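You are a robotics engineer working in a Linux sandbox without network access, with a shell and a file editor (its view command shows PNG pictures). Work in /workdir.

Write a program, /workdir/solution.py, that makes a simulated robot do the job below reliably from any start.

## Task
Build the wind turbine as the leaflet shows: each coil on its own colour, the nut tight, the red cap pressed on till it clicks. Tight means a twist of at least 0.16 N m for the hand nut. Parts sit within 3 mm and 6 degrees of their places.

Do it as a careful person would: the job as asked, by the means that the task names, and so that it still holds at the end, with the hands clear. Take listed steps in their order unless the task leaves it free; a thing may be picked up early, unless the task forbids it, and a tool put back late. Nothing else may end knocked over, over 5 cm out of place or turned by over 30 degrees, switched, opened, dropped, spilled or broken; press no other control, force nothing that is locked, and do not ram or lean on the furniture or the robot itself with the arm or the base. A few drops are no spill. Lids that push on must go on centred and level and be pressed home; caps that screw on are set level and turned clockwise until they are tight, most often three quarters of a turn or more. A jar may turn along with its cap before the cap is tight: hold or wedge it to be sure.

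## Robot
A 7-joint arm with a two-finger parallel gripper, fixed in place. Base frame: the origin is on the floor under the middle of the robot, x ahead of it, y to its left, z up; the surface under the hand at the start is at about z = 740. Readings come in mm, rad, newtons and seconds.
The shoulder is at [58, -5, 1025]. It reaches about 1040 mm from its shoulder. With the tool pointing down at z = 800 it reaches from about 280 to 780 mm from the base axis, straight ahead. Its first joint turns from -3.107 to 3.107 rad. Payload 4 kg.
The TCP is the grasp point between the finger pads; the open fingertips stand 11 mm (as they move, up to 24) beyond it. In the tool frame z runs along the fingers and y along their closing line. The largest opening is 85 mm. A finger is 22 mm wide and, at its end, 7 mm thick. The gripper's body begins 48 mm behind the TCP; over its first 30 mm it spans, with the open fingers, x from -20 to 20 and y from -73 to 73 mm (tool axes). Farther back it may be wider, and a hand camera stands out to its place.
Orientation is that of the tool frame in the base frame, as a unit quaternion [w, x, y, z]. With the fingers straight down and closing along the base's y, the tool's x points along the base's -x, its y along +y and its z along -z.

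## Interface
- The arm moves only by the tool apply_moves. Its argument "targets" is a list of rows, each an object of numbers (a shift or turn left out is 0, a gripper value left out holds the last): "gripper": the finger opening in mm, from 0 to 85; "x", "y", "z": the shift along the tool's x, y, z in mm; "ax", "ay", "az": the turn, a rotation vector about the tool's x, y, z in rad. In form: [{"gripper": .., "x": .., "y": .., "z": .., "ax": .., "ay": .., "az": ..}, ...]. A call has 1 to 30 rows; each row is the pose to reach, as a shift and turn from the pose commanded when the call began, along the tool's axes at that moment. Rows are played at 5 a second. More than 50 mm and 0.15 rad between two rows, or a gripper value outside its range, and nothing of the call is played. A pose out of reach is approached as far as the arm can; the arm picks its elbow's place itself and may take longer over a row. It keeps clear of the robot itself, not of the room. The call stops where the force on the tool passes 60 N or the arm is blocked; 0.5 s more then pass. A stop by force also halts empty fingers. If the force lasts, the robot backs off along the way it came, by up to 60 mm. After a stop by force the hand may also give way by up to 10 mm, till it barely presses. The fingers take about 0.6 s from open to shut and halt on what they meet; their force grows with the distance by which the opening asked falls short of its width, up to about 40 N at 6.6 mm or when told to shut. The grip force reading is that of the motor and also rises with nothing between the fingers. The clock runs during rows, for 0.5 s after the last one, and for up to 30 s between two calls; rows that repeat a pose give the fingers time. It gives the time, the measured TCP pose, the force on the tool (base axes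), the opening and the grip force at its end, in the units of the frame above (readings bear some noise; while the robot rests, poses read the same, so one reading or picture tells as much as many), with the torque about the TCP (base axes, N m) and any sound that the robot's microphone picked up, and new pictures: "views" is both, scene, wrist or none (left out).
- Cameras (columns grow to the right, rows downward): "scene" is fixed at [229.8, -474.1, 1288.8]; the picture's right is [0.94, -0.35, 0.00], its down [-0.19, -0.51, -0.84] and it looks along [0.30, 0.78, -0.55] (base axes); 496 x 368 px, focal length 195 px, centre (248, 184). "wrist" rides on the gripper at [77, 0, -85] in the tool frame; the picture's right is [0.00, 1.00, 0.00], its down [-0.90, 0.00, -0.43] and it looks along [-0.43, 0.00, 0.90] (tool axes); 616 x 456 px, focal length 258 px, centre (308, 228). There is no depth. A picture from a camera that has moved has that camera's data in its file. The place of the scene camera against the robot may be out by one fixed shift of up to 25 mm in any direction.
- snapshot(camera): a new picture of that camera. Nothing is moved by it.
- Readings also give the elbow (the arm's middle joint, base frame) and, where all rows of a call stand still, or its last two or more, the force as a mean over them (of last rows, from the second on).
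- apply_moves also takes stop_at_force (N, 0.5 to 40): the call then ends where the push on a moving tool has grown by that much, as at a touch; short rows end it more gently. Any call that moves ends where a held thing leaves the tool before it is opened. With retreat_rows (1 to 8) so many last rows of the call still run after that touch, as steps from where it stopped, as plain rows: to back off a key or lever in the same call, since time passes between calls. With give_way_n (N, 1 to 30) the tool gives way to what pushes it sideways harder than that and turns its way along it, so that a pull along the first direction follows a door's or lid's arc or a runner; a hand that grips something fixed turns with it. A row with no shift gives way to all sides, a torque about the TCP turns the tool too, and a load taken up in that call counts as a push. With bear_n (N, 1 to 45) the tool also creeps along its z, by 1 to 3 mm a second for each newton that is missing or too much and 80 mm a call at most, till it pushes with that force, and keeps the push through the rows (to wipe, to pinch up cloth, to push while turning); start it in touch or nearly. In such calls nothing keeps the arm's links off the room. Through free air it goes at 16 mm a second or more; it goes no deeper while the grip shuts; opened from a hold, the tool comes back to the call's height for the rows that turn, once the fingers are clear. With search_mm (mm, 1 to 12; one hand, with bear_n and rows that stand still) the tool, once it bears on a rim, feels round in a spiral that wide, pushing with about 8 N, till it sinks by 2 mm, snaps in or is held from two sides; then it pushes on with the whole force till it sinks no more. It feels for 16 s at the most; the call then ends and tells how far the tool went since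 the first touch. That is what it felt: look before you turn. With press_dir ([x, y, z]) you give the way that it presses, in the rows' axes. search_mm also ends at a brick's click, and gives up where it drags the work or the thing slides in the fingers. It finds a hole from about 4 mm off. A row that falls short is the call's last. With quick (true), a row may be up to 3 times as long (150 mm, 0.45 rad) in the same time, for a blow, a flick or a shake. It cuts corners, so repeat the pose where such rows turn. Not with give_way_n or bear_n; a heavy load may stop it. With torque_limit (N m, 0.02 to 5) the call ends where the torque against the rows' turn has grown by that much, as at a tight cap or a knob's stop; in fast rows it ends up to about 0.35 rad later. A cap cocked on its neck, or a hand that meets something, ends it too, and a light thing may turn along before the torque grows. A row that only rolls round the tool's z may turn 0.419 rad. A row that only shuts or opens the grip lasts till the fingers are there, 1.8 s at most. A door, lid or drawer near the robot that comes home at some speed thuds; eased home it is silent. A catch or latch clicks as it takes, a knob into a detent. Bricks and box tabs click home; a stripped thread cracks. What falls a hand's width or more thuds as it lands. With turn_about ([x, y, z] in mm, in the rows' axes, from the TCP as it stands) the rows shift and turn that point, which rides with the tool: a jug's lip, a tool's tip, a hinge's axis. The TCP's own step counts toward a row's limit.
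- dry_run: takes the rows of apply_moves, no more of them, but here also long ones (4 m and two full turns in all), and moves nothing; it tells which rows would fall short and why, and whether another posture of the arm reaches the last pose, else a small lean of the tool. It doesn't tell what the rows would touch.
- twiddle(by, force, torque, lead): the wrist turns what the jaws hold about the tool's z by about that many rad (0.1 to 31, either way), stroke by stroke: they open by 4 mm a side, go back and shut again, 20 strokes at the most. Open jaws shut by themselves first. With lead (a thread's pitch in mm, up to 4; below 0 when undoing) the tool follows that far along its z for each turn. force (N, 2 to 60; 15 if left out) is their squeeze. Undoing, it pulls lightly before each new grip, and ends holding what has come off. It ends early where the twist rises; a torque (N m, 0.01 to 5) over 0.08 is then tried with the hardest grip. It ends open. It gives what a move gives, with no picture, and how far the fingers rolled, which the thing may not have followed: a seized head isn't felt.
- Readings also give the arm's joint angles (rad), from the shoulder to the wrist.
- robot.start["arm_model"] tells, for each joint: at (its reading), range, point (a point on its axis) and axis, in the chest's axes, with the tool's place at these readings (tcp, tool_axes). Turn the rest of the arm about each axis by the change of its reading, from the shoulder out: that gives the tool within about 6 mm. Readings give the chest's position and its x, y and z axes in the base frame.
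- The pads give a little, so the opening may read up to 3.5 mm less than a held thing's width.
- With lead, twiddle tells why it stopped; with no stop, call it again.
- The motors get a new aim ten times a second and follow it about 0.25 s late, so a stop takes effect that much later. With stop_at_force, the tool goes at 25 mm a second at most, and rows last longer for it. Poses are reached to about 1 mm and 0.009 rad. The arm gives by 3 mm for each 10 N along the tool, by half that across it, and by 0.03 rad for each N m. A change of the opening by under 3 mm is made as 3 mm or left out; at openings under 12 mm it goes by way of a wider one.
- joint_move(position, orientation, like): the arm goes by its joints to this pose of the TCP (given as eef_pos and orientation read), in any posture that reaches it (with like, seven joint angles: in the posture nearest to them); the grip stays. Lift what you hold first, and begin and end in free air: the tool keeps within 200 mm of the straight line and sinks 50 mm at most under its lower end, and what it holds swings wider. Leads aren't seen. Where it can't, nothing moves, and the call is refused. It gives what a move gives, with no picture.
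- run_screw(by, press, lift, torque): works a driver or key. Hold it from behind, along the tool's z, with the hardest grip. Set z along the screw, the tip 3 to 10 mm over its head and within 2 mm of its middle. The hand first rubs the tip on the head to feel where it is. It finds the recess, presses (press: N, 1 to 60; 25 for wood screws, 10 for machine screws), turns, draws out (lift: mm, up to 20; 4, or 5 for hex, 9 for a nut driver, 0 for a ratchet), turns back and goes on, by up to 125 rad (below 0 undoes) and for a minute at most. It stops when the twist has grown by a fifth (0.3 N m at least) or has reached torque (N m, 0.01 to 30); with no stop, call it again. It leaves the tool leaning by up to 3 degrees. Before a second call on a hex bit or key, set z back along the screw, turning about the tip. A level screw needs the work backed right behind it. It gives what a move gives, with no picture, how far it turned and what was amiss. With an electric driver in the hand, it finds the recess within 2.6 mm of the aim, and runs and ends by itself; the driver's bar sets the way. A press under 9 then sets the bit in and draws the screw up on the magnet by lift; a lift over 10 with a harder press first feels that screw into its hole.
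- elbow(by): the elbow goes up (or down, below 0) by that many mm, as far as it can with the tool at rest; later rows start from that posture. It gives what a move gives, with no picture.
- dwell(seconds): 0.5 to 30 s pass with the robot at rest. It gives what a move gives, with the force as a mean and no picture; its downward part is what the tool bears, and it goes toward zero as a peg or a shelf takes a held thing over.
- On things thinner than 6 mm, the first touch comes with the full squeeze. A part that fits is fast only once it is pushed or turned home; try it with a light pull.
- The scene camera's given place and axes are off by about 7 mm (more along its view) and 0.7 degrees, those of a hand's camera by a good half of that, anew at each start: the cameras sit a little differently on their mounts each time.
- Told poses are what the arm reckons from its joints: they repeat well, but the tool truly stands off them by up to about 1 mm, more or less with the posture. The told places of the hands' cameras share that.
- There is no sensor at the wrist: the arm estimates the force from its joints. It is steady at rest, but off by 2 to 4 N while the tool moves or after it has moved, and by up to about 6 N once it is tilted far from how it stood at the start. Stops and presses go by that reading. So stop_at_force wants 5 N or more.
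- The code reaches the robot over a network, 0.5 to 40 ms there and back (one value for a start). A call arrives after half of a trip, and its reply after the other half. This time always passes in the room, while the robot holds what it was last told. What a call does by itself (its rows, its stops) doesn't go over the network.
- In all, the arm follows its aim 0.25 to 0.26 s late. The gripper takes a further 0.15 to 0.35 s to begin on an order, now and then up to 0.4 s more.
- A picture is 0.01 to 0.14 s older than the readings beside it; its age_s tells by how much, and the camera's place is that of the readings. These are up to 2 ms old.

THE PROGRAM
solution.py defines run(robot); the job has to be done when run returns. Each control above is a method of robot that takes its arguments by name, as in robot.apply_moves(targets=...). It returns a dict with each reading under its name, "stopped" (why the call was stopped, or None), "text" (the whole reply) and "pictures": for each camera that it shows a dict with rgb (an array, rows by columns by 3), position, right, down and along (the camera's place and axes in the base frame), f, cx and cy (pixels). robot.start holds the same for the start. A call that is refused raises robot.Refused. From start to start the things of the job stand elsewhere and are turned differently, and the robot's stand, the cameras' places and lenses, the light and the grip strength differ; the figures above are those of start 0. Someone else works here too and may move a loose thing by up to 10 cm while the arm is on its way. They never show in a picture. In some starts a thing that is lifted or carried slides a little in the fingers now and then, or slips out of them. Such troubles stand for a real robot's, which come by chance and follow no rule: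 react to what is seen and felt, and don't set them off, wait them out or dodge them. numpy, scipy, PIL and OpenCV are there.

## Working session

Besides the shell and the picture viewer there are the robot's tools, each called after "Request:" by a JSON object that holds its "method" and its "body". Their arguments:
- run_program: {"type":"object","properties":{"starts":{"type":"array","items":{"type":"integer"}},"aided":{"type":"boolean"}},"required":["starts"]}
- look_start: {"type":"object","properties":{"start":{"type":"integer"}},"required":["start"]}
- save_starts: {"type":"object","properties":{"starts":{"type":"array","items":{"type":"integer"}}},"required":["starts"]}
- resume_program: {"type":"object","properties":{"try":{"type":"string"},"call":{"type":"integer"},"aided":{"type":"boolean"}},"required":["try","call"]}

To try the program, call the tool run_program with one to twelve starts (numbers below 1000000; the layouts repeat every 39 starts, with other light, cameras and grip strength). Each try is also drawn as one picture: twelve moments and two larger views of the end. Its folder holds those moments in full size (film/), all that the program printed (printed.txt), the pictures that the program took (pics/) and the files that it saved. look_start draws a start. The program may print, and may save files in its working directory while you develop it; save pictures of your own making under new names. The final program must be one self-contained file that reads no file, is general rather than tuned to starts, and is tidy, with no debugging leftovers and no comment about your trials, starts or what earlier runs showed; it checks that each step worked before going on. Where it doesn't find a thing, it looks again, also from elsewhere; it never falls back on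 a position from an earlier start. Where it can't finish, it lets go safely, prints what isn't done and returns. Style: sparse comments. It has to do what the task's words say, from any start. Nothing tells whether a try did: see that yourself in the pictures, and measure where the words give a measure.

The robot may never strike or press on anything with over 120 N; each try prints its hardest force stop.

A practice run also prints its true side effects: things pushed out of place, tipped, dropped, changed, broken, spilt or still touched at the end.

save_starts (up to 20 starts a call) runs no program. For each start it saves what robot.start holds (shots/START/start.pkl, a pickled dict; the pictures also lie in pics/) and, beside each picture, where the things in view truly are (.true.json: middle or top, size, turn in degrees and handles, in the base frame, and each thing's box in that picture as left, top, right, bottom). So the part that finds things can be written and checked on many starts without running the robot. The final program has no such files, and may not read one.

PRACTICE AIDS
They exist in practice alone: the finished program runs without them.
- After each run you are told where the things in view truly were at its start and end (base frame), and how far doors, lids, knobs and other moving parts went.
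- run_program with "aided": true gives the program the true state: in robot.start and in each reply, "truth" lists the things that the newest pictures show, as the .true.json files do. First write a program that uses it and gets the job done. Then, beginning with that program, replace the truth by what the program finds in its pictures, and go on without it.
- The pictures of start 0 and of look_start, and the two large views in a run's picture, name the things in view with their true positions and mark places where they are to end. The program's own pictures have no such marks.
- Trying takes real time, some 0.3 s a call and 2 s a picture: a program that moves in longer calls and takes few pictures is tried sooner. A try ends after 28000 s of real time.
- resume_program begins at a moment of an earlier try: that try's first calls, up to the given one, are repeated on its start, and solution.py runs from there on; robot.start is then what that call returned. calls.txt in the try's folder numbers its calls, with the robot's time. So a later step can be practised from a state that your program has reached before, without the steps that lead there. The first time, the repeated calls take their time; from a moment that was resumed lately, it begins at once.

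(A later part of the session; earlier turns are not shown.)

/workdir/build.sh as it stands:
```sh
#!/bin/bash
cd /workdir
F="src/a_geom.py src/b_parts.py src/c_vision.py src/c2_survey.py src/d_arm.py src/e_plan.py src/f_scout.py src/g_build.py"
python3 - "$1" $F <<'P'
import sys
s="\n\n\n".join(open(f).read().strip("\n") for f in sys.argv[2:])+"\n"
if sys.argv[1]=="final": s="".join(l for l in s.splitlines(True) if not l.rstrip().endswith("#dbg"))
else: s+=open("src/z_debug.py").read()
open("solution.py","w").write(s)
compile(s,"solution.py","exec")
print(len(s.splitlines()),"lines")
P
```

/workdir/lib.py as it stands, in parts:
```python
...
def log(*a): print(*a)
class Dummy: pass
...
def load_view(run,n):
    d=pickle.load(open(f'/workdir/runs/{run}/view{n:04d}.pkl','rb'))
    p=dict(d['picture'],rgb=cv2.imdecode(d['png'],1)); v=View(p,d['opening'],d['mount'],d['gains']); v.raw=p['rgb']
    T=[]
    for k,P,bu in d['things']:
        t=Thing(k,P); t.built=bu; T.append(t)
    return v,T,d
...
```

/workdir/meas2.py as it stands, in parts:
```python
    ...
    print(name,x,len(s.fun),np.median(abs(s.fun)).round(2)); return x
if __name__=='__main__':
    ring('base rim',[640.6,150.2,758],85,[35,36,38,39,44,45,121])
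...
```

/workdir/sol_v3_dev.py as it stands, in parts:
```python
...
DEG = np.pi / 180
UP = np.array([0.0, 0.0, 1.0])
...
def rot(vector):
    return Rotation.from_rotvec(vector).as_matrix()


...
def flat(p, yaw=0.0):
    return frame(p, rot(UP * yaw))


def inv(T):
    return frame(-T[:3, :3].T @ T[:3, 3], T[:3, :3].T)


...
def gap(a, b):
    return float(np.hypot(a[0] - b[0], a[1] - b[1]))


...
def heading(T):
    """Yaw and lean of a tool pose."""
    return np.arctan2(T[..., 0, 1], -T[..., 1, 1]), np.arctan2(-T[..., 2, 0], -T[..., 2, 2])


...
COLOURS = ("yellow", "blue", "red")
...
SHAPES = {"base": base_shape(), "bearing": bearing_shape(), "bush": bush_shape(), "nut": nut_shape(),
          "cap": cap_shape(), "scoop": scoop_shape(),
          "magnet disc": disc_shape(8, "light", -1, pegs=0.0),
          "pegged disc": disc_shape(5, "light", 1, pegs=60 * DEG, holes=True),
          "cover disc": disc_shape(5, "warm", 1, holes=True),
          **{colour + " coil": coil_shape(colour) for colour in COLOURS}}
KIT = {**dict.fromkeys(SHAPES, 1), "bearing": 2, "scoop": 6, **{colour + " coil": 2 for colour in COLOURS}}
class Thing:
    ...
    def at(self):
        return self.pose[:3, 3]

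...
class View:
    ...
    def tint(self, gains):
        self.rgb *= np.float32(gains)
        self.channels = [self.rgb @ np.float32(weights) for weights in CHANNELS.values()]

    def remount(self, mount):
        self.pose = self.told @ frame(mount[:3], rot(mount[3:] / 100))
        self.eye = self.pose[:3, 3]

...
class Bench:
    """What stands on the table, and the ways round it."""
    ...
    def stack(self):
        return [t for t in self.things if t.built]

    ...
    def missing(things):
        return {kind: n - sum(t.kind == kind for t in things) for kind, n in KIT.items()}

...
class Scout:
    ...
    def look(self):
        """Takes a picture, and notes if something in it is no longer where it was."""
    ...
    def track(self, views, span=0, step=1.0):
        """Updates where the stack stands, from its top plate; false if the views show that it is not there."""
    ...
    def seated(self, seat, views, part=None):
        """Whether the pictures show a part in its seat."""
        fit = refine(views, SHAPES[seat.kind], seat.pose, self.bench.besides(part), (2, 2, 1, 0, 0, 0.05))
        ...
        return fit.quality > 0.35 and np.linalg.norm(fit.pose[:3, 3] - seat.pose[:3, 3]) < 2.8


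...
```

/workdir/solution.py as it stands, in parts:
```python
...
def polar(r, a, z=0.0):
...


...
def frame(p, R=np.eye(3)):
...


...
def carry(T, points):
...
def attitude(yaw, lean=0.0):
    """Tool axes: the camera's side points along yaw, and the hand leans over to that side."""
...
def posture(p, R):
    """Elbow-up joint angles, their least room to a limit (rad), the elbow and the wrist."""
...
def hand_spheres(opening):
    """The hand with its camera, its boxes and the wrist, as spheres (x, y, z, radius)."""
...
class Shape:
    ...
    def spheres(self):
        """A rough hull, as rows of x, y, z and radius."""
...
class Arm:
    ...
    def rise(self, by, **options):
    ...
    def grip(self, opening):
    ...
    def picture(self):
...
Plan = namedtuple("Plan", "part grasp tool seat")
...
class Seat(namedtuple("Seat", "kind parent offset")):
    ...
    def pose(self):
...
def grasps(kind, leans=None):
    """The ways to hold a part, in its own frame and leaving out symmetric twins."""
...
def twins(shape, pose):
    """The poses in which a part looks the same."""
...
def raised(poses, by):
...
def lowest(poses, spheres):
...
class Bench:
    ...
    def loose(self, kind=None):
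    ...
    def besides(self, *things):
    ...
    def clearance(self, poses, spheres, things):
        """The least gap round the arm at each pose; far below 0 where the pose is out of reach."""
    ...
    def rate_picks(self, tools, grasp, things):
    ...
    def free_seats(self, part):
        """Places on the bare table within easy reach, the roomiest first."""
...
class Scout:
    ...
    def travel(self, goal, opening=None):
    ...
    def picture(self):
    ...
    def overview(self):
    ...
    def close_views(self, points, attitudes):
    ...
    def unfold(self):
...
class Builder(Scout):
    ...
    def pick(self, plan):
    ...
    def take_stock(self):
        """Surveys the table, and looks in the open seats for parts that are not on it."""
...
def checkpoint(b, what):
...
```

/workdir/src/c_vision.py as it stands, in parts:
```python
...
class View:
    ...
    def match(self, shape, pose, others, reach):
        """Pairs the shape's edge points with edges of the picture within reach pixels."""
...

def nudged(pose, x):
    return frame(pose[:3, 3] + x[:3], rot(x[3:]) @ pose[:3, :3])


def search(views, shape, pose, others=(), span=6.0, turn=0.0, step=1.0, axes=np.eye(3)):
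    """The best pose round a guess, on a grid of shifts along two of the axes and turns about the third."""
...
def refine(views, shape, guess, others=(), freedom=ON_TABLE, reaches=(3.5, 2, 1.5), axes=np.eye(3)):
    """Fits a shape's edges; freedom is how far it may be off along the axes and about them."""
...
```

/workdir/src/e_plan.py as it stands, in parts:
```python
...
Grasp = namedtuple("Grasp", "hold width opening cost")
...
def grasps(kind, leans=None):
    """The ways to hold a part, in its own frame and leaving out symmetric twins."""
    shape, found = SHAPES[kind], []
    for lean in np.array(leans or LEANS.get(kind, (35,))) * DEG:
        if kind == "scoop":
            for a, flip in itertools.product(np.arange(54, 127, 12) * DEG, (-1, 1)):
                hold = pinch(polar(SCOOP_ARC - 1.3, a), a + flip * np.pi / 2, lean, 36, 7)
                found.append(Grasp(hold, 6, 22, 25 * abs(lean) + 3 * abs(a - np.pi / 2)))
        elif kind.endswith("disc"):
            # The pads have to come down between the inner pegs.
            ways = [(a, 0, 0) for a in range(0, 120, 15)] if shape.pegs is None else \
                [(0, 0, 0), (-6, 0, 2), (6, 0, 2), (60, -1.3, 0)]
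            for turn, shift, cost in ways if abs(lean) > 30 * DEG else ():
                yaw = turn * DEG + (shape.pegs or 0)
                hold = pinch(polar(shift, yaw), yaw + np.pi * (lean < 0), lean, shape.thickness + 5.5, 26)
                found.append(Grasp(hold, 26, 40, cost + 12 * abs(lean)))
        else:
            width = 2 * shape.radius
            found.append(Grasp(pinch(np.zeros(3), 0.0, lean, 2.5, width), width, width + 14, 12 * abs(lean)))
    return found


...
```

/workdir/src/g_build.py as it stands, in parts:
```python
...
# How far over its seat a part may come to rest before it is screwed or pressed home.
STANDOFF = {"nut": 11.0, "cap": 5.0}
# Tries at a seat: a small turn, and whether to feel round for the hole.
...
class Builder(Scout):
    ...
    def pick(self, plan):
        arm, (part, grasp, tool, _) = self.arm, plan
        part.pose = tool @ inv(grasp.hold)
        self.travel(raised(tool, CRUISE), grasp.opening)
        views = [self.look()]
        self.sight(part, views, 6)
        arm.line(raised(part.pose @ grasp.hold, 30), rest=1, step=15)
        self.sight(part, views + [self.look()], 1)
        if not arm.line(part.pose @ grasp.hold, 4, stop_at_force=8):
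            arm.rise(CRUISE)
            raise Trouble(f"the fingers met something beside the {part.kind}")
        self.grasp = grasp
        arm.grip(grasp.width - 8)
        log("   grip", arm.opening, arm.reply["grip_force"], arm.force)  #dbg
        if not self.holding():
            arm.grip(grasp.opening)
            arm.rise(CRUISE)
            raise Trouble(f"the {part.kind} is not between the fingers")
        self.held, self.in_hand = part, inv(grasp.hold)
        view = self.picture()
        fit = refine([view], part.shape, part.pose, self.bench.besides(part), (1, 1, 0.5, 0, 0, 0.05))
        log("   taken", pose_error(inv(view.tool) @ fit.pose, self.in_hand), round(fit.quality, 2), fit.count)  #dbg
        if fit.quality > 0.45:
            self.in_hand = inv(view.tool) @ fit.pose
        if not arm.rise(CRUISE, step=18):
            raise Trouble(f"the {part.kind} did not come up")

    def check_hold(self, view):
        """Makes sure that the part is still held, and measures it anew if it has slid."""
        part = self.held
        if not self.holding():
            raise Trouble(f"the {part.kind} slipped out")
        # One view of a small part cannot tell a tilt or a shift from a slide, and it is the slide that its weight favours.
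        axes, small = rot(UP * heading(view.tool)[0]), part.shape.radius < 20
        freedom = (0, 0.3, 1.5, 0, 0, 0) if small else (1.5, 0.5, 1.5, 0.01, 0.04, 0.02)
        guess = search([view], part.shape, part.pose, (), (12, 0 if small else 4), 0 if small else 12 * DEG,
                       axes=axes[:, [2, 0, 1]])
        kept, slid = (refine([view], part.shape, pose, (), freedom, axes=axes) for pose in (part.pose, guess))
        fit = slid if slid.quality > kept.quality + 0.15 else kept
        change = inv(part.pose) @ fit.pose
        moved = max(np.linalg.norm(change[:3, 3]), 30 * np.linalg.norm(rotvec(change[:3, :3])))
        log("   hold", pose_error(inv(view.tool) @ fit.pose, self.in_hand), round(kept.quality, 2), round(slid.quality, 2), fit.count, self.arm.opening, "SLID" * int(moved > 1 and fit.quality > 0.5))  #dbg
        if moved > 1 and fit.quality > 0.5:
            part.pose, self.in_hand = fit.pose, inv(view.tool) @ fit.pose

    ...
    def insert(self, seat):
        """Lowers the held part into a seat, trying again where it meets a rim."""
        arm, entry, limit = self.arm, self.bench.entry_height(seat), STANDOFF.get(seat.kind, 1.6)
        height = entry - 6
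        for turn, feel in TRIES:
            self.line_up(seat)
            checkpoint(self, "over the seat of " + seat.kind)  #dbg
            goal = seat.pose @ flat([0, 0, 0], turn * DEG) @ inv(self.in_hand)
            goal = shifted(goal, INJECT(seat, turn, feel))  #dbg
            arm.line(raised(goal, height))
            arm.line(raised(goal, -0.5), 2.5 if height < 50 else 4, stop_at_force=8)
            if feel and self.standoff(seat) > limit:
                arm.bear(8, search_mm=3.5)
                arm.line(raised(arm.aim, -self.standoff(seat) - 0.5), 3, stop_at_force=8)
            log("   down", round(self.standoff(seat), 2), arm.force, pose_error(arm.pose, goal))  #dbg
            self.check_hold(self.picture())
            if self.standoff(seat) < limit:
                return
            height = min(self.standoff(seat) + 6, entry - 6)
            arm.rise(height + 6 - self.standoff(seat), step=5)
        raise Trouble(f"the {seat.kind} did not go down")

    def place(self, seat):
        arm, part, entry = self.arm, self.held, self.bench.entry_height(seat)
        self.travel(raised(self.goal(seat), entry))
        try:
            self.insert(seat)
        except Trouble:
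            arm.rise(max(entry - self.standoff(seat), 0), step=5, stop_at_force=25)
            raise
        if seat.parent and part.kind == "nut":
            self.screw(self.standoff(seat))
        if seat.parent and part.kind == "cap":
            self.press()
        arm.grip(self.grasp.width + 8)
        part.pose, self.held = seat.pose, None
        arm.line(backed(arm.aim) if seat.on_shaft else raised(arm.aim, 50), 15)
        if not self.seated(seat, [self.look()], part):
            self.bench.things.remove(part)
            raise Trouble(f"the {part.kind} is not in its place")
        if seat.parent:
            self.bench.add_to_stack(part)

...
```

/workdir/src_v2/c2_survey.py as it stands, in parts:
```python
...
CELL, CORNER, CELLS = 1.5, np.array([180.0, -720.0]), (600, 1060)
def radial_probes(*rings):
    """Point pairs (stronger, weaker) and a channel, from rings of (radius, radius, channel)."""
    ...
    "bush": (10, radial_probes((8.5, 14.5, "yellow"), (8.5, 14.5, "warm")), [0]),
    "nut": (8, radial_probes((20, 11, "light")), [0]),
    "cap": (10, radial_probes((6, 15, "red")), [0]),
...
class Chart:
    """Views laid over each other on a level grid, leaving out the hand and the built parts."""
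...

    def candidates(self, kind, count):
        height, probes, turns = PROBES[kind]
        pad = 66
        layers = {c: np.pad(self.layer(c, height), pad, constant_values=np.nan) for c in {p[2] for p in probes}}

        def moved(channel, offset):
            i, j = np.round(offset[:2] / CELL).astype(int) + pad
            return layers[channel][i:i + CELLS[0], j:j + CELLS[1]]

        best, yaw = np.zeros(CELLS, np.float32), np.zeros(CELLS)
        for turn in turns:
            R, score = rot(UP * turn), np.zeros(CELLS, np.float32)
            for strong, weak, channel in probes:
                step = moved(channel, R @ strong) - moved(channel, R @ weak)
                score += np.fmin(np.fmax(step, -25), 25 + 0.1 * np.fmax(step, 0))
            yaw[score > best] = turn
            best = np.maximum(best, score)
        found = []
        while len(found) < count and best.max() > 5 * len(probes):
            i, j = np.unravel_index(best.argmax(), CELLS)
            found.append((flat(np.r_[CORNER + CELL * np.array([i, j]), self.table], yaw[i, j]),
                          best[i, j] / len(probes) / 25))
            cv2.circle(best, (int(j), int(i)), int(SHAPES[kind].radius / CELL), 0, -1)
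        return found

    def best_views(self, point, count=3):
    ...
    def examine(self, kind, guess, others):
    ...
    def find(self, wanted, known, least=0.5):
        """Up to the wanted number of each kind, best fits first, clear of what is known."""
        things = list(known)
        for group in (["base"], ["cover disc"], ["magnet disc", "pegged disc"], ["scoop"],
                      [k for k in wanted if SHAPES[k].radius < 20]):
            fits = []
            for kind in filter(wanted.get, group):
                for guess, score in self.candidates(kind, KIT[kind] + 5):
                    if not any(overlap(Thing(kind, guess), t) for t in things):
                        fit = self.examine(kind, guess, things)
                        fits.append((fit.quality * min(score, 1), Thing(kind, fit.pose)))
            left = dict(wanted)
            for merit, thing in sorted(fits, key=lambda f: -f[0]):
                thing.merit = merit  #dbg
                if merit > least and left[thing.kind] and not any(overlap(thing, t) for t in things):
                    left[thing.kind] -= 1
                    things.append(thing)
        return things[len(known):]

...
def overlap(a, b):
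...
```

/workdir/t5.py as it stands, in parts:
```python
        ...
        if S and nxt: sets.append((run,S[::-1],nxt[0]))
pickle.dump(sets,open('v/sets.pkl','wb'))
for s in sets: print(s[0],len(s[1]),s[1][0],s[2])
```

```bash
cd /workdir && python3 - <<'E'
import pickle,glob
names=set()
for f in glob.glob('/workdir/runs/018_start4/view*.pkl'):
    for t in pickle.load(open(f,'rb'))['truth'] or []: names.add(t['name'])
print(names)
E
sed -i "s/    tr=\[t for v in vs.*/    tr=[dict(centre=t.at) for t in load_state(f'runs\/{run}\/first.pkl').bench.things+T if t.kind=='nut'] or [dict(centre=t.at) for n in sorted(glob.glob(f'runs\/{run}\/view*'))[::-1][:60] for t in load_view(run,int(n[-8:-4]))[1] if t.kind=='nut' and t.at[2]<745][-1:]/" t6.py; python3 t6.py
```

```text
{'red coil', 'turbine base', 'wind scoop', 'ball bearing', 'blue coil', 'yellow coil', 'pegged disc', 'magnet disc'}
018_start1 5 [0] [np.float32(1.22)] [  8.  16.  31.  46.  48.  48.  48.  57.  77.  92. 100. 107.]
018_start1 77 [1] [np.float32(1.2)] [ 18.  25.  40.  54.  55.  55.  55.  60.  79.  96. 105. 111.]
018_start13 5 [1] [np.float32(1.05)] [ 15.  30.  56.  80.  82.  82.  82.  81.  88.  98. 106. 113.]
018_start13 74 [2] [np.float32(1.03)] [ 11.  27.  53.  75.  77.  77.  77.  75.  80.  91. 100. 107.]
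018_start15 5 [3] [np.float32(1.07)] [ 15.  26.  49.  71.  72.  72.  71.  70.  79.  91.  99. 106.]
018_start15 42 [9] [np.float32(0.96)] [  8.  21.  46.  70.  71.  71.  71.  69.  74.  87.  96. 102.]
018_start15 135 [6] [np.float32(0.94)] [ 12.  24.  49.  74.  75.  75.  75.  72.  78.  92.  99. 104.]
018_start15 301 [3] [np.float32(1.05)] [ 15.  24.  46.  69.  70.  70.  70.  69.  79.  91.  97. 104.]
018_start16 5 [] [] [ 25.  36.  64.  93.  95.  96.  96.  86.  88. 109. 116. 121.]
018_start16 230 [9] [np.float32(0.87)] [ 23.  33.  56.  78.  79.  79.  79.  74.  75.  92.  99. 105.]
018_start16 370 [2] [np.float32(1.06)] [ 10.  23.  49.  74.  76.  75.  75.  70.  75.  94. 104. 110.]
018_start17 5 [0] [np.float32(1.2)] [ 5. 12. 25. 36. 37. 37. 39. 53. 72. 81. 88. 95.]
018_start17 76 [0] [np.float32(1.2)] [ 20.  24.  33.  44.  46.  46.  47.  56.  75.  89.  97. 103.]
018_start2 36 [0] [np.float32(1.21)] [  9.  15.  29.  43.  44.  44.  44.  52.  70.  83.  93. 102.]
018_start4 5 [1] [np.float32(1.15)] [ 22.  30.  44.  57.  60.  60.  60.  66.  79.  89.  95. 102.]
018_start4 94 [7] [np.float32(0.92)] [ 25.  37.  57.  75.  78.  78.  78.  78.  84.  92.  99. 106.]
018_start4 326 [2] [np.float32(1.14)] [ 29.  39.  55.  69.  71.  71.  71.  75.  86.  98. 105. 112.]
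018_start4 363 [1] [np.float32(1.17)] [ 25.  33.  46.  60.  63.  63.  63.  69.  84.  97. 104. 112.]
018_start4 389 [4] [np.float32(0.97)] [ 20.  32.  52.  70.  73.  73.  73.  74.  81.  90.  97. 104.]
```

```bash
cd /workdir && python3 - <<'E'
import re
p='src/c2_survey.py'; s=open(p).read()
s=s.replace('''"nut": (8, radial_probes((20, 11, "light")), [0]),''','''"nut": (13, radial_probes((23, 13.5, "light"), (8, 1.5, "light")), [0]),''')
s=s.replace('''    def candidates(self, kind, count):
''','''    def candidates(self, kind):
        """Poses on the table at which a kind's probes answer, with their scores, the best first."""
''')
s=s.replace('''        found = []
        while len(found) < count and best.max() > 5 * len(probes):
            i, j = np.unravel_index(best.argmax(), CELLS)
            found.append((flat(np.r_[CORNER + CELL * np.array([i, j]), self.table], yaw[i, j]),
                          best[i, j] / len(probes) / 25))
            cv2.circle(best, (int(j), int(i)), int(SHAPES[kind].radius / CELL), 0, -1)
        return found
''','''        while best.max() > 5 * len(probes):
            i, j = np.unravel_index(best.argmax(), CELLS)
            yield flat(np.r_[CORNER + CELL * np.array([i, j]), self.table], yaw[i, j]), best[i, j] / len(probes) / 25
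            cv2.circle(best, (int(j), int(i)), int(SHAPES[kind].radius / CELL), 0, -1)
''')
s=s.replace('''                      [k for k in wanted if SHAPES[k].radius < 20]):''','''                      [c + " coil" for c in COLOURS] + ["bearing", "bush", "cap"], ["nut"]):''')
s=s.replace('''                for guess, score in self.candidates(kind, KIT[kind] + 5):
                    if not any(overlap(Thing(kind, guess), t) for t in things):
                        fit = self.examine(kind, guess, things)
                        fits.append((fit.quality * min(score, 1), Thing(kind, fit.pose)))
''','''                clear = (c for c in self.candidates(kind) if not any(overlap(Thing(kind, c[0]), t) for t in things))
                for guess, score in itertools.islice(clear, wanted[kind] + 5):
                    fit = self.examine(kind, guess, things)
                    fits.append((fit.quality * min(score, 1), Thing(kind, fit.pose)))
''')
open(p,'w').write(s)
E
cat > t6.py <<'E'
from lib import *
sets=pickle.load(open('v/sets.pkl','rb'))
def load_set(run,S,nxt):
    _,T,d=load_view(run,nxt); V=[]
    for n in S:
        v,_,dd=load_view(run,n); v.tint(d['gains']/dd['gains']); v.remount(d['mount']); V.append(v)
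    return V,T
if __name__=='__main__':
  for run,S,nxt in sets[int(sys.argv[1])::2]:
    if len(S)<8: continue
    V,T=load_set(run,S,nxt); stack=[t for t in T if t.built]; t0=time.process_time()
    ch=Chart(V,stack[0].at[2],stack[1:]); F=ch.find(Bench.missing(stack),stack)
    low={}
    for t in F: low[t.kind.split()[-1]]=min(low.get(t.kind.split()[-1],9),round(float(t.merit),2))
    new=[(t.kind,t.at.round().tolist()) for t in F if not any(u.kind==t.kind and gap(u.at,t.at)<4 for u in T)]
    print(run,S[0],{k:n for k,n in Bench.missing(stack+F).items() if n},low,new,round(time.process_time()-t0),flush=True)
E
export OMP_NUM_THREADS=1; python3 t6.py 0 > v/o0 & python3 t6.py 1 > v/o1; wait; cat v/o0 v/o1 | sort
```

```text
017_start12 5 {} {'disc': 0.97, 'scoop': 0.84, 'coil': 0.99, 'bearing': 1.0, 'cap': 1.0, 'bush': 0.71, 'nut': 0.98} [] 27
017_start14 5 {} {'disc': 0.98, 'scoop': 0.83, 'coil': 0.93, 'bearing': 0.98, 'cap': 1.0, 'bush': 0.89, 'nut': 0.95} [] 27
017_start5 229 {} {'disc': 0.98, 'scoop': 0.87, 'bearing': 1.0, 'cap': 0.93, 'bush': 0.89, 'nut': 0.91} [] 16
017_start5 5 {} {'disc': 0.98, 'scoop': 0.86, 'coil': 0.98, 'bearing': 1.0, 'cap': 0.95, 'bush': 0.92, 'nut': 0.93} [] 23
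017_start5 533 {} {'cap': 0.95, 'nut': 0.89} [] 4
017_start6 5 {} {'disc': 0.97, 'scoop': 0.84, 'coil': 0.93, 'bearing': 1.0, 'cap': 0.95, 'bush': 0.88, 'nut': 1.0} [] 23
017_start8 5 {} {'disc': 0.98, 'scoop': 0.87, 'coil': 0.98, 'bearing': 0.93, 'cap': 0.99, 'bush': 0.89, 'nut': 1.0} [] 16
017_start8 509 {} {'cap': 1.0} [] 4
017_start9 5 {} {'disc': 0.97, 'scoop': 0.85, 'coil': 0.96, 'bearing': 1.0, 'cap': 1.0, 'bush': 0.86, 'nut': 0.94} [] 15
018_start1 5 {} {'disc': 0.99, 'scoop': 0.85, 'coil': 0.98, 'bearing': 1.0, 'cap': 0.96, 'bush': 0.9, 'nut': 0.92} [] 15
018_start1 77 {} {'disc': 0.98, 'scoop': 0.87, 'bearing': 1.0, 'coil': 0.98, 'cap': 0.95, 'bush': 0.64, 'nut': 0.95} [] 17
018_start13 5 {} {'disc': 0.96, 'scoop': 0.89, 'coil': 0.97, 'bearing': 1.0, 'cap': 1.0, 'bush': 0.83, 'nut': 0.94} [] 16
018_start13 74 {} {'disc': 0.99, 'scoop': 0.89, 'coil': 0.99, 'bearing': 1.0, 'cap': 1.0, 'bush': 0.69, 'nut': 0.86} [] 18
018_start15 135 {} {'disc': 0.95, 'scoop': 0.83, 'coil': 0.99, 'bearing': 1.0, 'cap': 1.0, 'bush': 0.91, 'nut': 0.94} [('nut', [589.0, -273.0, 740.0])] 17
018_start15 301 {} {'disc': 0.98, 'scoop': 0.83, 'bearing': 1.0, 'cap': 1.0, 'bush': 0.87, 'nut': 0.97} [] 14
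018_start15 42 {} {'disc': 0.96, 'scoop': 0.9, 'coil': 0.99, 'bearing': 1.0, 'cap': 1.0, 'bush': 0.71, 'nut': 0.86} [('nut', [589.0, -273.0, 739.0])] 17
018_start15 5 {} {'disc': 0.99, 'scoop': 0.87, 'coil': 0.98, 'bearing': 1.0, 'cap': 1.0, 'bush': 0.87, 'nut': 0.9} [] 14
018_start16 230 {} {'disc': 0.95, 'scoop': 0.9, 'cap': 1.0, 'bearing': 0.97, 'bush': 0.94, 'nut': 0.87} [('nut', [419.0, -229.0, 740.0])] 16
018_start16 370 {} {'cap': 0.98, 'nut': 0.92} [] 6
018_start16 5 {} {'disc': 0.95, 'scoop': 0.92, 'coil': 1.0, 'bearing': 1.0, 'cap': 1.0, 'bush': 0.96, 'nut': 0.91} [('nut', [419.0, -229.0, 741.0])] 16
018_start17 5 {} {'disc': 0.73, 'scoop': 0.87, 'coil': 0.96, 'bearing': 1.0, 'cap': 1.0, 'bush': 0.87, 'nut': 0.99} [] 16
018_start17 76 {} {'disc': 0.78, 'scoop': 0.89, 'coil': 0.98, 'bearing': 1.0, 'cap': 1.0, 'bush': 0.94, 'nut': 0.97} [] 17
018_start2 36 {} {'disc': 0.98, 'scoop': 0.88, 'bearing': 1.0, 'cap': 1.0, 'coil': 0.93, 'bush': 0.67, 'nut': 0.97} [] 16
018_start4 326 {} {'disc': 1.0, 'scoop': 0.93, 'bearing': 1.0, 'cap': 1.0, 'bush': 0.73, 'nut': 0.89} [] 16
018_start4 363 {} {'disc': 0.99, 'scoop': 0.89, 'bearing': 1.0, 'cap': 0.99, 'bush': 0.89, 'nut': 0.96} [] 10
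018_start4 389 {} {'disc': 0.99, 'scoop': 0.93, 'bearing': 1.0, 'cap': 0.98, 'bush': 0.88, 'nut': 0.79} [] 12
018_start4 5 {} {'disc': 0.99, 'scoop': 0.85, 'coil': 0.97, 'bearing': 1.0, 'cap': 0.96, 'bush': 0.9, 'nut': 0.94} [] 16
018_start4 94 {} {'disc': 0.97, 'scoop': 0.86, 'coil': 0.98, 'bearing': 1.0, 'cap': 0.96, 'bush': 0.88, 'nut': 0.76} [('nut', [666.0, -324.0, 740.0])] 16
```

```bash
cd /workdir && python3 - <<'E'
p='src/g_build.py'; s=open(p).read()
a=s.index("        # One view of a small part cannot tell"); b=s.index("        change = inv(part.pose) @ fit.pose")
s=s[:a]+'''        axes = rot(UP * heading(view.tool)[0])

        def measure(span, turn, freedom):
            guess = search([view], part.shape, part.pose, (), span, turn, axes=axes[:, [2, 0, 1]])
            return better(*(refine([view], part.shape, pose, (), freedom, axes=axes) for pose in (part.pose, guess)))

        # One view can hardly tell a tilt or a shift from a slide, and it is the slide that weight favours.
        fit = measure((12, 0), 0, (0, 0.3, 1.5, 0, 0, 0))
        if part.shape.radius > 20:
            fit = better(fit, measure((12, 4), 12 * DEG, (1.5, 0.5, 1.5, 0.01, 0.04, 0.02)))
'''+s[b:]
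s=s.replace('round(kept.quality, 2), round(slid.quality, 2), fit.count','round(fit.quality, 2), fit.count')
s=s.replace('''STANDOFF = {"nut": 11.0, "cap": 5.0}''','''STANDOFF = {"nut": 13.0, "cap": 5.0}''').replace("STANDOFF.get(seat.kind, 1.6)","STANDOFF.get(seat.kind, 4.0)")
s=s.replace('''        if not self.seated(seat, [self.look()], part):
''','''        views = [self.look()]
        if not (self.seated(seat, views, part) or seat.parent and self.track(views, 8) and self.seated(seat, views, part)):
''')
open(p,'w').write(s)
p='src/c_vision.py'; s=open(p).read()
s=s.replace('''def nudged(pose, x):''','''def better(likely, other):
    return other if other.quality > likely.quality + 0.15 else likely


def nudged(pose, x):''')
open(p,'w').write(s)
p='src/e_plan.py'; s=open(p).read()
s=s.replace("found.append(Grasp(hold, 6, 22, 25","found.append(Grasp(hold, 6 + 5 * abs(np.sin(lean)), 22, 25")
open(p,'w').write(s)
E
cat > t7.py <<'E'
from lib import *
import re
for r in sorted(glob.glob('runs/018*'))[int(sys.argv[1])::2]:
    run=r.split('/')[1]
    for line in open(r+'/log.txt'):
        m=re.match(r'\[(\d+) .*   hold (.*)',line)
        if not m: continue
        v,T,d=load_view(run,int(m[1]))
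        if not d['held']: continue
        b=Builder.__new__(Builder); b.arm=Dummy(); b.arm.opening=0; b.holding=lambda:True
        b.held=T[d['held'][0]]; b.in_hand=d['held'][1]; b.held.pose=v.tool@b.in_hand
        out=[]
        import lib; lib.log=lambda *a: out.append(a)
        b.check_hold(v)
        if 'SLID' in line or out[0][-1] or out[0][2]<0.6: print(run,m[1],b.held.kind,'|',m[2],'|',*out[0][1:],flush=True)
E
export OMP_NUM_THREADS=1; python3 t7.py 0 > v/o0 & python3 t7.py 1 > v/o1; wait; cat v/o0 v/o1 | sort
```

```text
018_start1 154 red coil | [0.0, -0.02, -0.08, -0.0, -0.0, -0.0] 0.58 0.58 42 35.3  | [0.0, -0.02, -0.08, -0.0, -0.0, -0.0] 0.58 42 0 
018_start1 313 scoop | [-0.21, 0.03, 0.2, 0.02, -0.29, 0.06] 0.56 0.59 64 5.9  | [0.0, 0.02, 0.33, 0.0, -0.0, -0.0] 0.55 64 0 
018_start1 361 bush | [0.0, 0.0, 0.18, 0.0, 0.0, 0.0] 0.48 0.48 42 21.6  | [0.0, 0.0, 0.18, 0.0, 0.0, 0.0] 0.48 42 0 
018_start1 364 bush | [0.0, -0.01, 0.79, 0.0, 0.0, 0.0] 0.46 0.46 42 21.6  | [0.0, -0.01, 0.79, 0.0, 0.0, 0.0] 0.46 42 0 
018_start1 401 nut | [-0.0, -0.02, -0.2, 0.0, -0.0, -0.0] 0.52 0.52 44 30.5  | [-0.0, -0.02, -0.2, 0.0, -0.0, -0.0] 0.52 44 0 
018_start1 433 cap | [-0.0, -0.0, 0.12, -0.0, 0.0, 0.0] 0.58 0.61 34 21.6  | [-0.0, -0.0, 0.12, -0.0, 0.0, 0.0] 0.58 34 0 
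018_start1 441 cap | [-0.0, -0.01, 0.23, -0.0, 0.0, 0.0] 0.35 0.16 34 21.6  | [-0.0, -0.01, 0.23, -0.0, 0.0, 0.0] 0.35 34 0 
018_start13 152 red coil | [0.0, -0.02, 0.18, 0.0, -0.0, -0.0] 0.58 0.58 37 36.0  | [0.0, -0.02, 0.18, 0.0, -0.0, -0.0] 0.58 37 0 
018_start13 294 scoop | [-0.17, 0.07, 0.14, -0.01, -0.28, 0.1] 0.57 0.57 62 6.1  | [-0.0, 0.05, 0.38, 0.0, 0.0, -0.0] 0.58 63 0 
018_start13 360 bush | [-0.0, 0.05, 0.05, 0.0, -0.0, -0.0] 0.41 0.41 40 21.1  | [-0.0, 0.05, 0.05, 0.0, -0.0, -0.0] 0.41 40 0 
018_start13 363 bush | [-0.0, 0.03, 0.92, -0.0, 0.0, 0.0] 0.32 0.25 41 21.1  | [-0.0, 0.03, 0.92, -0.0, 0.0, 0.0] 0.32 41 0 
018_start13 384 nut | [-0.0, 0.01, -0.3, -0.0, 0.0, 0.0] 0.57 0.57 45 31.3  | [-0.0, 0.01, -0.3, -0.0, 0.0, 0.0] 0.57 45 0 
018_start13 416 cap | [0.0, 0.0, 0.72, -0.0, 0.0, -0.0] 0.39 0.35 30 21.8  | [0.0, 0.0, 0.72, -0.0, 0.0, -0.0] 0.39 30 0 
018_start13 65 yellow coil | [-0.01, 0.02, -0.02, -0.0, 0.0, -0.0] 0.58 0.6 45 35.4  | [-0.01, 0.02, -0.02, -0.0, 0.0, -0.0] 0.58 45 0 
018_start15 192 red coil | [0.0, 0.03, 0.03, -0.0, -0.0, -0.0] 0.55 0.55 44 34.9  | [0.0, 0.03, 0.03, -0.0, -0.0, -0.0] 0.55 44 0 
018_start15 259 scoop | [1.27, -0.3, 1.25, -0.23, 0.03, -0.72] 0.74 0.77 54 6.1 SLID | [0.01, -0.12, 5.24, -0.0, -0.0, -0.0] 0.78 62 0 SLID
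018_start15 270 scoop | [-0.76, 0.38, 0.59, -0.31, -1.15, -0.33] 0.69 0.64 60 6.1 SLID | [-0.02, 0.09, -0.84, -0.0, 0.0, -0.0] 0.55 54 0 
018_start15 284 scoop | [0.99, -0.36, 1.09, -0.23, -0.32, -0.92] 0.81 0.78 54 6.1 SLID | [0.01, -0.17, 4.56, 0.0, -0.0, 0.0] 0.7 57 0 SLID
018_start15 383 scoop | [0.02, 0.07, -0.11, 0.08, -0.32, -0.07] 0.46 0.46 64 6.1  | [-0.0, 0.01, 0.35, 0.0, -0.0, 0.0] 0.46 65 0 
018_start15 433 bush | [-0.0, 0.0, -0.01, -0.0, -0.0, 0.0] 0.45 0.4 40 21.1  | [-0.0, 0.0, -0.01, -0.0, -0.0, 0.0] 0.45 40 0 
018_start15 436 bush | [0.0, 0.0, 0.65, 0.0, -0.0, 0.0] 0.42 0.39 41 21.1  | [0.0, 0.0, 0.65, 0.0, -0.0, 0.0] 0.42 41 0 
018_start15 452 nut | [0.0, 0.01, -0.29, -0.0, -0.0, 0.0] 0.47 0.49 43 30.4  | [0.0, 0.01, -0.29, -0.0, -0.0, 0.0] 0.47 43 0 
018_start15 484 cap | [-0.01, 0.04, -2.6, 0.0, 0.0, 0.0] 0.89 0.89 34 21.8 SLID | [-0.01, 0.04, -2.6, 0.0, 0.0, 0.0] 0.89 34 0 SLID
018_start15 495 cap | [0.0, -0.0, -0.26, -0.0, 0.0, -0.0] 0.54 0.15 34 21.8  | [0.0, -0.0, -0.26, -0.0, 0.0, -0.0] 0.54 34 0 
018_start15 69 yellow coil | [0.06, -0.04, 0.19, -0.0, 0.0, -0.0] 0.58 0.58 44 34.9  | [0.06, -0.04, 0.19, -0.0, 0.0, -0.0] 0.58 44 0 
018_start16 166 magnet disc | [3.63, -0.02, 4.72, 0.12, 0.31, 0.38] 0.1 0.89 188 26.0 SLID | [3.47, 0.08, 4.93, 0.0, -0.0, 0.0] 0.77 186 0 SLID
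018_start16 214 scoop | [0.75, -0.14, 1.14, -0.11, -0.4, -0.23] 0.91 0.86 57 6.0 SLID | [-0.01, 0.04, 2.94, -0.0, -0.0, -0.0] 0.96 58 0 SLID
018_start16 225 scoop | [-1.79, 0.01, -0.11, -0.07, -1.84, 0.55] 0.91 0.91 60 6.0 SLID | [-1.79, 0.01, -0.11, -0.07, -1.84, 0.55] 0.91 60 0 SLID
018_start16 362 bush | [0.0, -0.03, 0.1, 0.0, 0.0, 0.0] 0.45 0.45 41 21.2  | [0.0, -0.03, 0.1, 0.0, 0.0, 0.0] 0.45 41 0 
018_start16 365 bush | [0.0, 0.04, 0.55, -0.0, 0.0, 0.0] 0.54 0.54 41 21.2  | [0.0, 0.04, 0.55, -0.0, 0.0, 0.0] 0.54 41 0 
018_start16 411 nut | [-0.0, 0.02, 0.03, -0.0, 0.0, -0.0] 0.58 0.58 45 31.2  | [-0.0, 0.02, 0.03, -0.0, 0.0, -0.0] 0.58 45 0 
018_start16 446 cap | [0.0, 0.03, 0.31, 0.0, 0.0, 0.0] 0.38 0.14 32 22.0  | [0.0, 0.03, 0.31, 0.0, 0.0, 0.0] 0.38 32 0 
018_start17 154 red coil | [-0.0, -0.02, -0.01, -0.0, 0.0, -0.0] 0.53 0.53 45 35.6  | [-0.0, -0.02, -0.01, -0.0, 0.0, -0.0] 0.53 45 0 
018_start17 277 scoop | [-0.57, 0.16, 0.63, 0.15, -0.14, 0.55] 0.63 0.64 65 6.0  | [-0.0, 0.08, 0.32, -0.0, -0.0, -0.0] 0.55 65 0 
018_start17 328 cover disc | [-0.21, -0.04, -0.24, -0.43, -0.2, -0.04] 0.67 0.67 146 26.0  | [-0.1, 0.06, -0.15, 0.0, 0.0, -0.0] 0.59 142 0 
018_start17 358 bush | [-0.0, 0.01, -0.06, -0.0, 0.0, 0.0] 0.32 0.24 41 21.1  | [-0.0, 0.01, -0.06, -0.0, 0.0, 0.0] 0.32 41 0 
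018_start17 361 bush | [0.0, 0.06, 0.49, 0.0, -0.0, 0.0] 0.46 0.48 41 21.1  | [0.0, 0.06, 0.49, 0.0, -0.0, 0.0] 0.46 41 0 
018_start17 434 cap | [0.0, 0.03, 0.94, 0.0, 0.0, 0.0] 0.38 0.18 29 21.6  | [0.0, 0.03, 0.94, 0.0, 0.0, 0.0] 0.38 29 0 
018_start2 162 red coil | [-0.01, -0.0, -0.04, 0.0, -0.0, 0.0] 0.55 0.55 44 34.9  | [-0.01, -0.0, -0.04, 0.0, -0.0, 0.0] 0.55 44 0 
018_start2 165 red coil | [0.01, 0.02, 0.03, -0.0, -0.0, 0.0] 0.58 0.58 43 34.9  | [0.01, 0.02, 0.03, -0.0, -0.0, 0.0] 0.58 43 0 
018_start2 198 magnet disc | [3.21, 0.03, 3.33, 0.01, -0.03, 0.17] 0.09 0.82 182 25.9 SLID | [3.21, 0.03, 3.33, 0.01, -0.03, 0.17] 0.82 182 0 SLID
018_start2 371 bearing | [1.52, -0.0, 2.14, 0.0, -0.0, -0.0] 0.18 0.7 56 28.8 SLID | [1.52, -0.0, 2.14, 0.0, -0.0, -0.0] 0.7 56 0 SLID
018_start2 386 bush | [0.0, 0.04, 0.05, -0.0, -0.0, -0.0] 0.35 0.4 41 21.1  | [0.0, 0.04, 0.05, -0.0, -0.0, -0.0] 0.35 41 0 
018_start2 389 bush | [0.0, -0.1, 1.0, -0.0, 0.0, -0.0] 0.48 0.2 41 21.1  | [0.0, -0.1, 1.0, -0.0, 0.0, -0.0] 0.48 41 0 
018_start2 422 nut | [-0.0, -0.01, -0.29, 0.0, 0.0, 0.0] 0.48 0.57 42 30.1  | [-0.0, -0.01, -0.29, 0.0, 0.0, 0.0] 0.48 42 0 
018_start2 471 cap | [0.0, -0.02, 0.68, -0.0, 0.0, -0.0] 0.38 0.14 32 22.1  | [0.0, -0.02, 0.68, -0.0, 0.0, -0.0] 0.38 32 0 
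018_start4 227 scoop | [0.49, 0.07, 0.31, 0.06, -0.02, -0.09] 0.92 0.92 59 5.9  | [-0.0, 0.16, 1.09, -0.0, -0.0, 0.0] 0.93 60 0 SLID
018_start4 417 scoop | [-0.38, 0.15, 0.42, 0.05, 0.17, 0.3] 0.65 0.63 71 8.4  | [-0.65, 0.16, 0.92, -0.0, -0.0, -0.0] 0.63 71 0 SLID
018_start4 420 scoop | [-0.39, 0.18, 0.32, 0.17, 0.08, 0.2] 0.6 0.59 72 8.4  | [-0.53, 0.18, 0.76, 0.0, 0.0, 0.0] 0.58 71 0 
018_start4 435 scoop | [0.0, 0.1, 5.18, -0.01, -0.15, -0.05] 0.73 0.95 59 5.9 SLID | [-0.02, 0.11, 5.45, -0.0, 0.0, 0.0] 0.91 65 0 SLID
018_start4 487 bush | [0.0, 0.02, 0.07, -0.0, -0.0, -0.0] 0.37 0.37 42 22.0  | [0.0, 0.02, 0.07, -0.0, -0.0, -0.0] 0.37 42 0 
018_start4 490 bush | [-0.0, -0.0, 0.92, -0.0, -0.0, -0.0] 0.44 0.42 42 22.0  | [-0.0, -0.0, 0.92, -0.0, -0.0, -0.0] 0.44 42 0 
018_start4 506 nut | [0.0, 0.01, 0.0, 0.0, -0.0, 0.0] 0.58 0.56 44 30.8  | [0.0, 0.01, 0.0, 0.0, -0.0, 0.0] 0.58 44 0 
018_start4 551 cap | [0.0, 0.01, 0.9, 0.0, -0.0, -0.0] 0.39 0.06 31 21.6  | [0.0, 0.01, 0.9, 0.0, -0.0, -0.0] 0.39 31 0 
```

```bash
cd /workdir
cat > exp_drop.py <<'E'


def experiment(b):
    arm = b.arm
    rng = np.random.default_rng(int(abs(arm.robot.start["eef_pos"][1]) * 10))
    b.unfold()
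    for _ in range(3):
        try:
            b.take_stock(); break
        except Trouble as e:
            log("TROUBLE", e)
    bench = b.bench
    done, spots = [], []
    kinds = ["scoop", "scoop", "scoop", "cap", "nut", "bush", "bearing"] + [c + " coil" for c in COLOURS]
    for kind in kinds:
        try:
            parts = [t for t in bench.loose(kind) if t not in done]
            lay = rng.random() < 0.75
            on = rng.random() < (0.25 if kind != "scoop" else 0.15)
            best = None
            for g in grasps(kind, (35,) if lay else None):
                for part in parts:
                    tools = twins(part.shape, part.pose) @ g.hold
                    c = bench.rate_picks(tools, g, bench.besides(part)) + g.cost
                    if np.isfinite(c.min()) and (best is None or c.min() < best[0]):
                        best = (c.min(), part, g, tools[c.argmin()])
            if not best:
                log("no pick", kind); continue
            _, part, g, tool = best
            b.stale = False
            b.pick(Plan(part, g, tool, None))
            hull = part.shape.spheres()
            sp = np.vstack([hand_spheres(int(g.width + 10)), np.c_[carry(b.in_hand, hull[:, :3]), hull[:, 3]]])
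            plates = [t for t in bench.things if t.shape.radius > 80]
            seats = bench.free_seats(part)
            for k in range(3000):
                if on and k < 1500:
                    p = plates[rng.integers(len(plates))]
                    at = p.at + polar(rng.uniform(30, 80), rng.uniform(0, 6.3), 34 if p.kind == "base" else 20)
                else:
                    at = seats[rng.integers(len(seats))].pose[:3, 3] + polar(rng.uniform(0, 10), rng.uniform(0, 6.3))
                lean = -rng.uniform(45, 58) if lay else heading(tool)[1] / DEG + rng.uniform(-30, 30)
                T = frame(at + UP * 50, attitude(rng.uniform(-3.14, 3.14), lean * DEG))
                T = raised(T, at[2] + (rng.uniform(3, 12) if lay else rng.uniform(60, 100)) - lowest(T[None], sp)[0])
                if posture(T[:3, 3], T[:3, :3])[1] > 0.15 and min(bench.clearance(np.array([T, raised(T, 40), raised(T, 80)]), sp, bench.besides(part))) > 4 and posture(raised(T, 80)[:3, 3], T[:3, :3])[1] > 0.1:
                    break
            b.travel(raised(T, 40))
            arm.line(T, 10, stop_at_force=8)
            b.picture()
            arm.grip(g.width + 14)
            log("DROP", kind, "lay" if lay else "drop", "plate" if on and k < 1500 else "table", T[:3, 3], round(lean))
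            arm.rise(60)
            part.pose, b.held = flat(np.r_[T[:2, 3], at[2]]), None
            b.doubted.append(part.at); done.append(part); spots.append(part.at)
        except Trouble as e:
            log("TROUBLE", e)
            if b.held:
                arm.grip(60); bench.things.remove(b.held); b.held = None
    checkpoint(b, "all dropped")
    for _ in range(2):
        b.overview()
        log("OVERVIEW done")
    for part in done:
        try:
            b.close_views(part.at + polar(40, np.arange(6), 10), ((0, -25), (90, 0), (-90, 0)))
            log("CLOSE", part.kind, part.at)
        except Trouble as e:
            log("TROUBLE", e)


_run = lambda robot: experiment(Builder(robot))
E
./build.sh && cat exp_drop.py >> solution.py
```

```text
1767 lines
```

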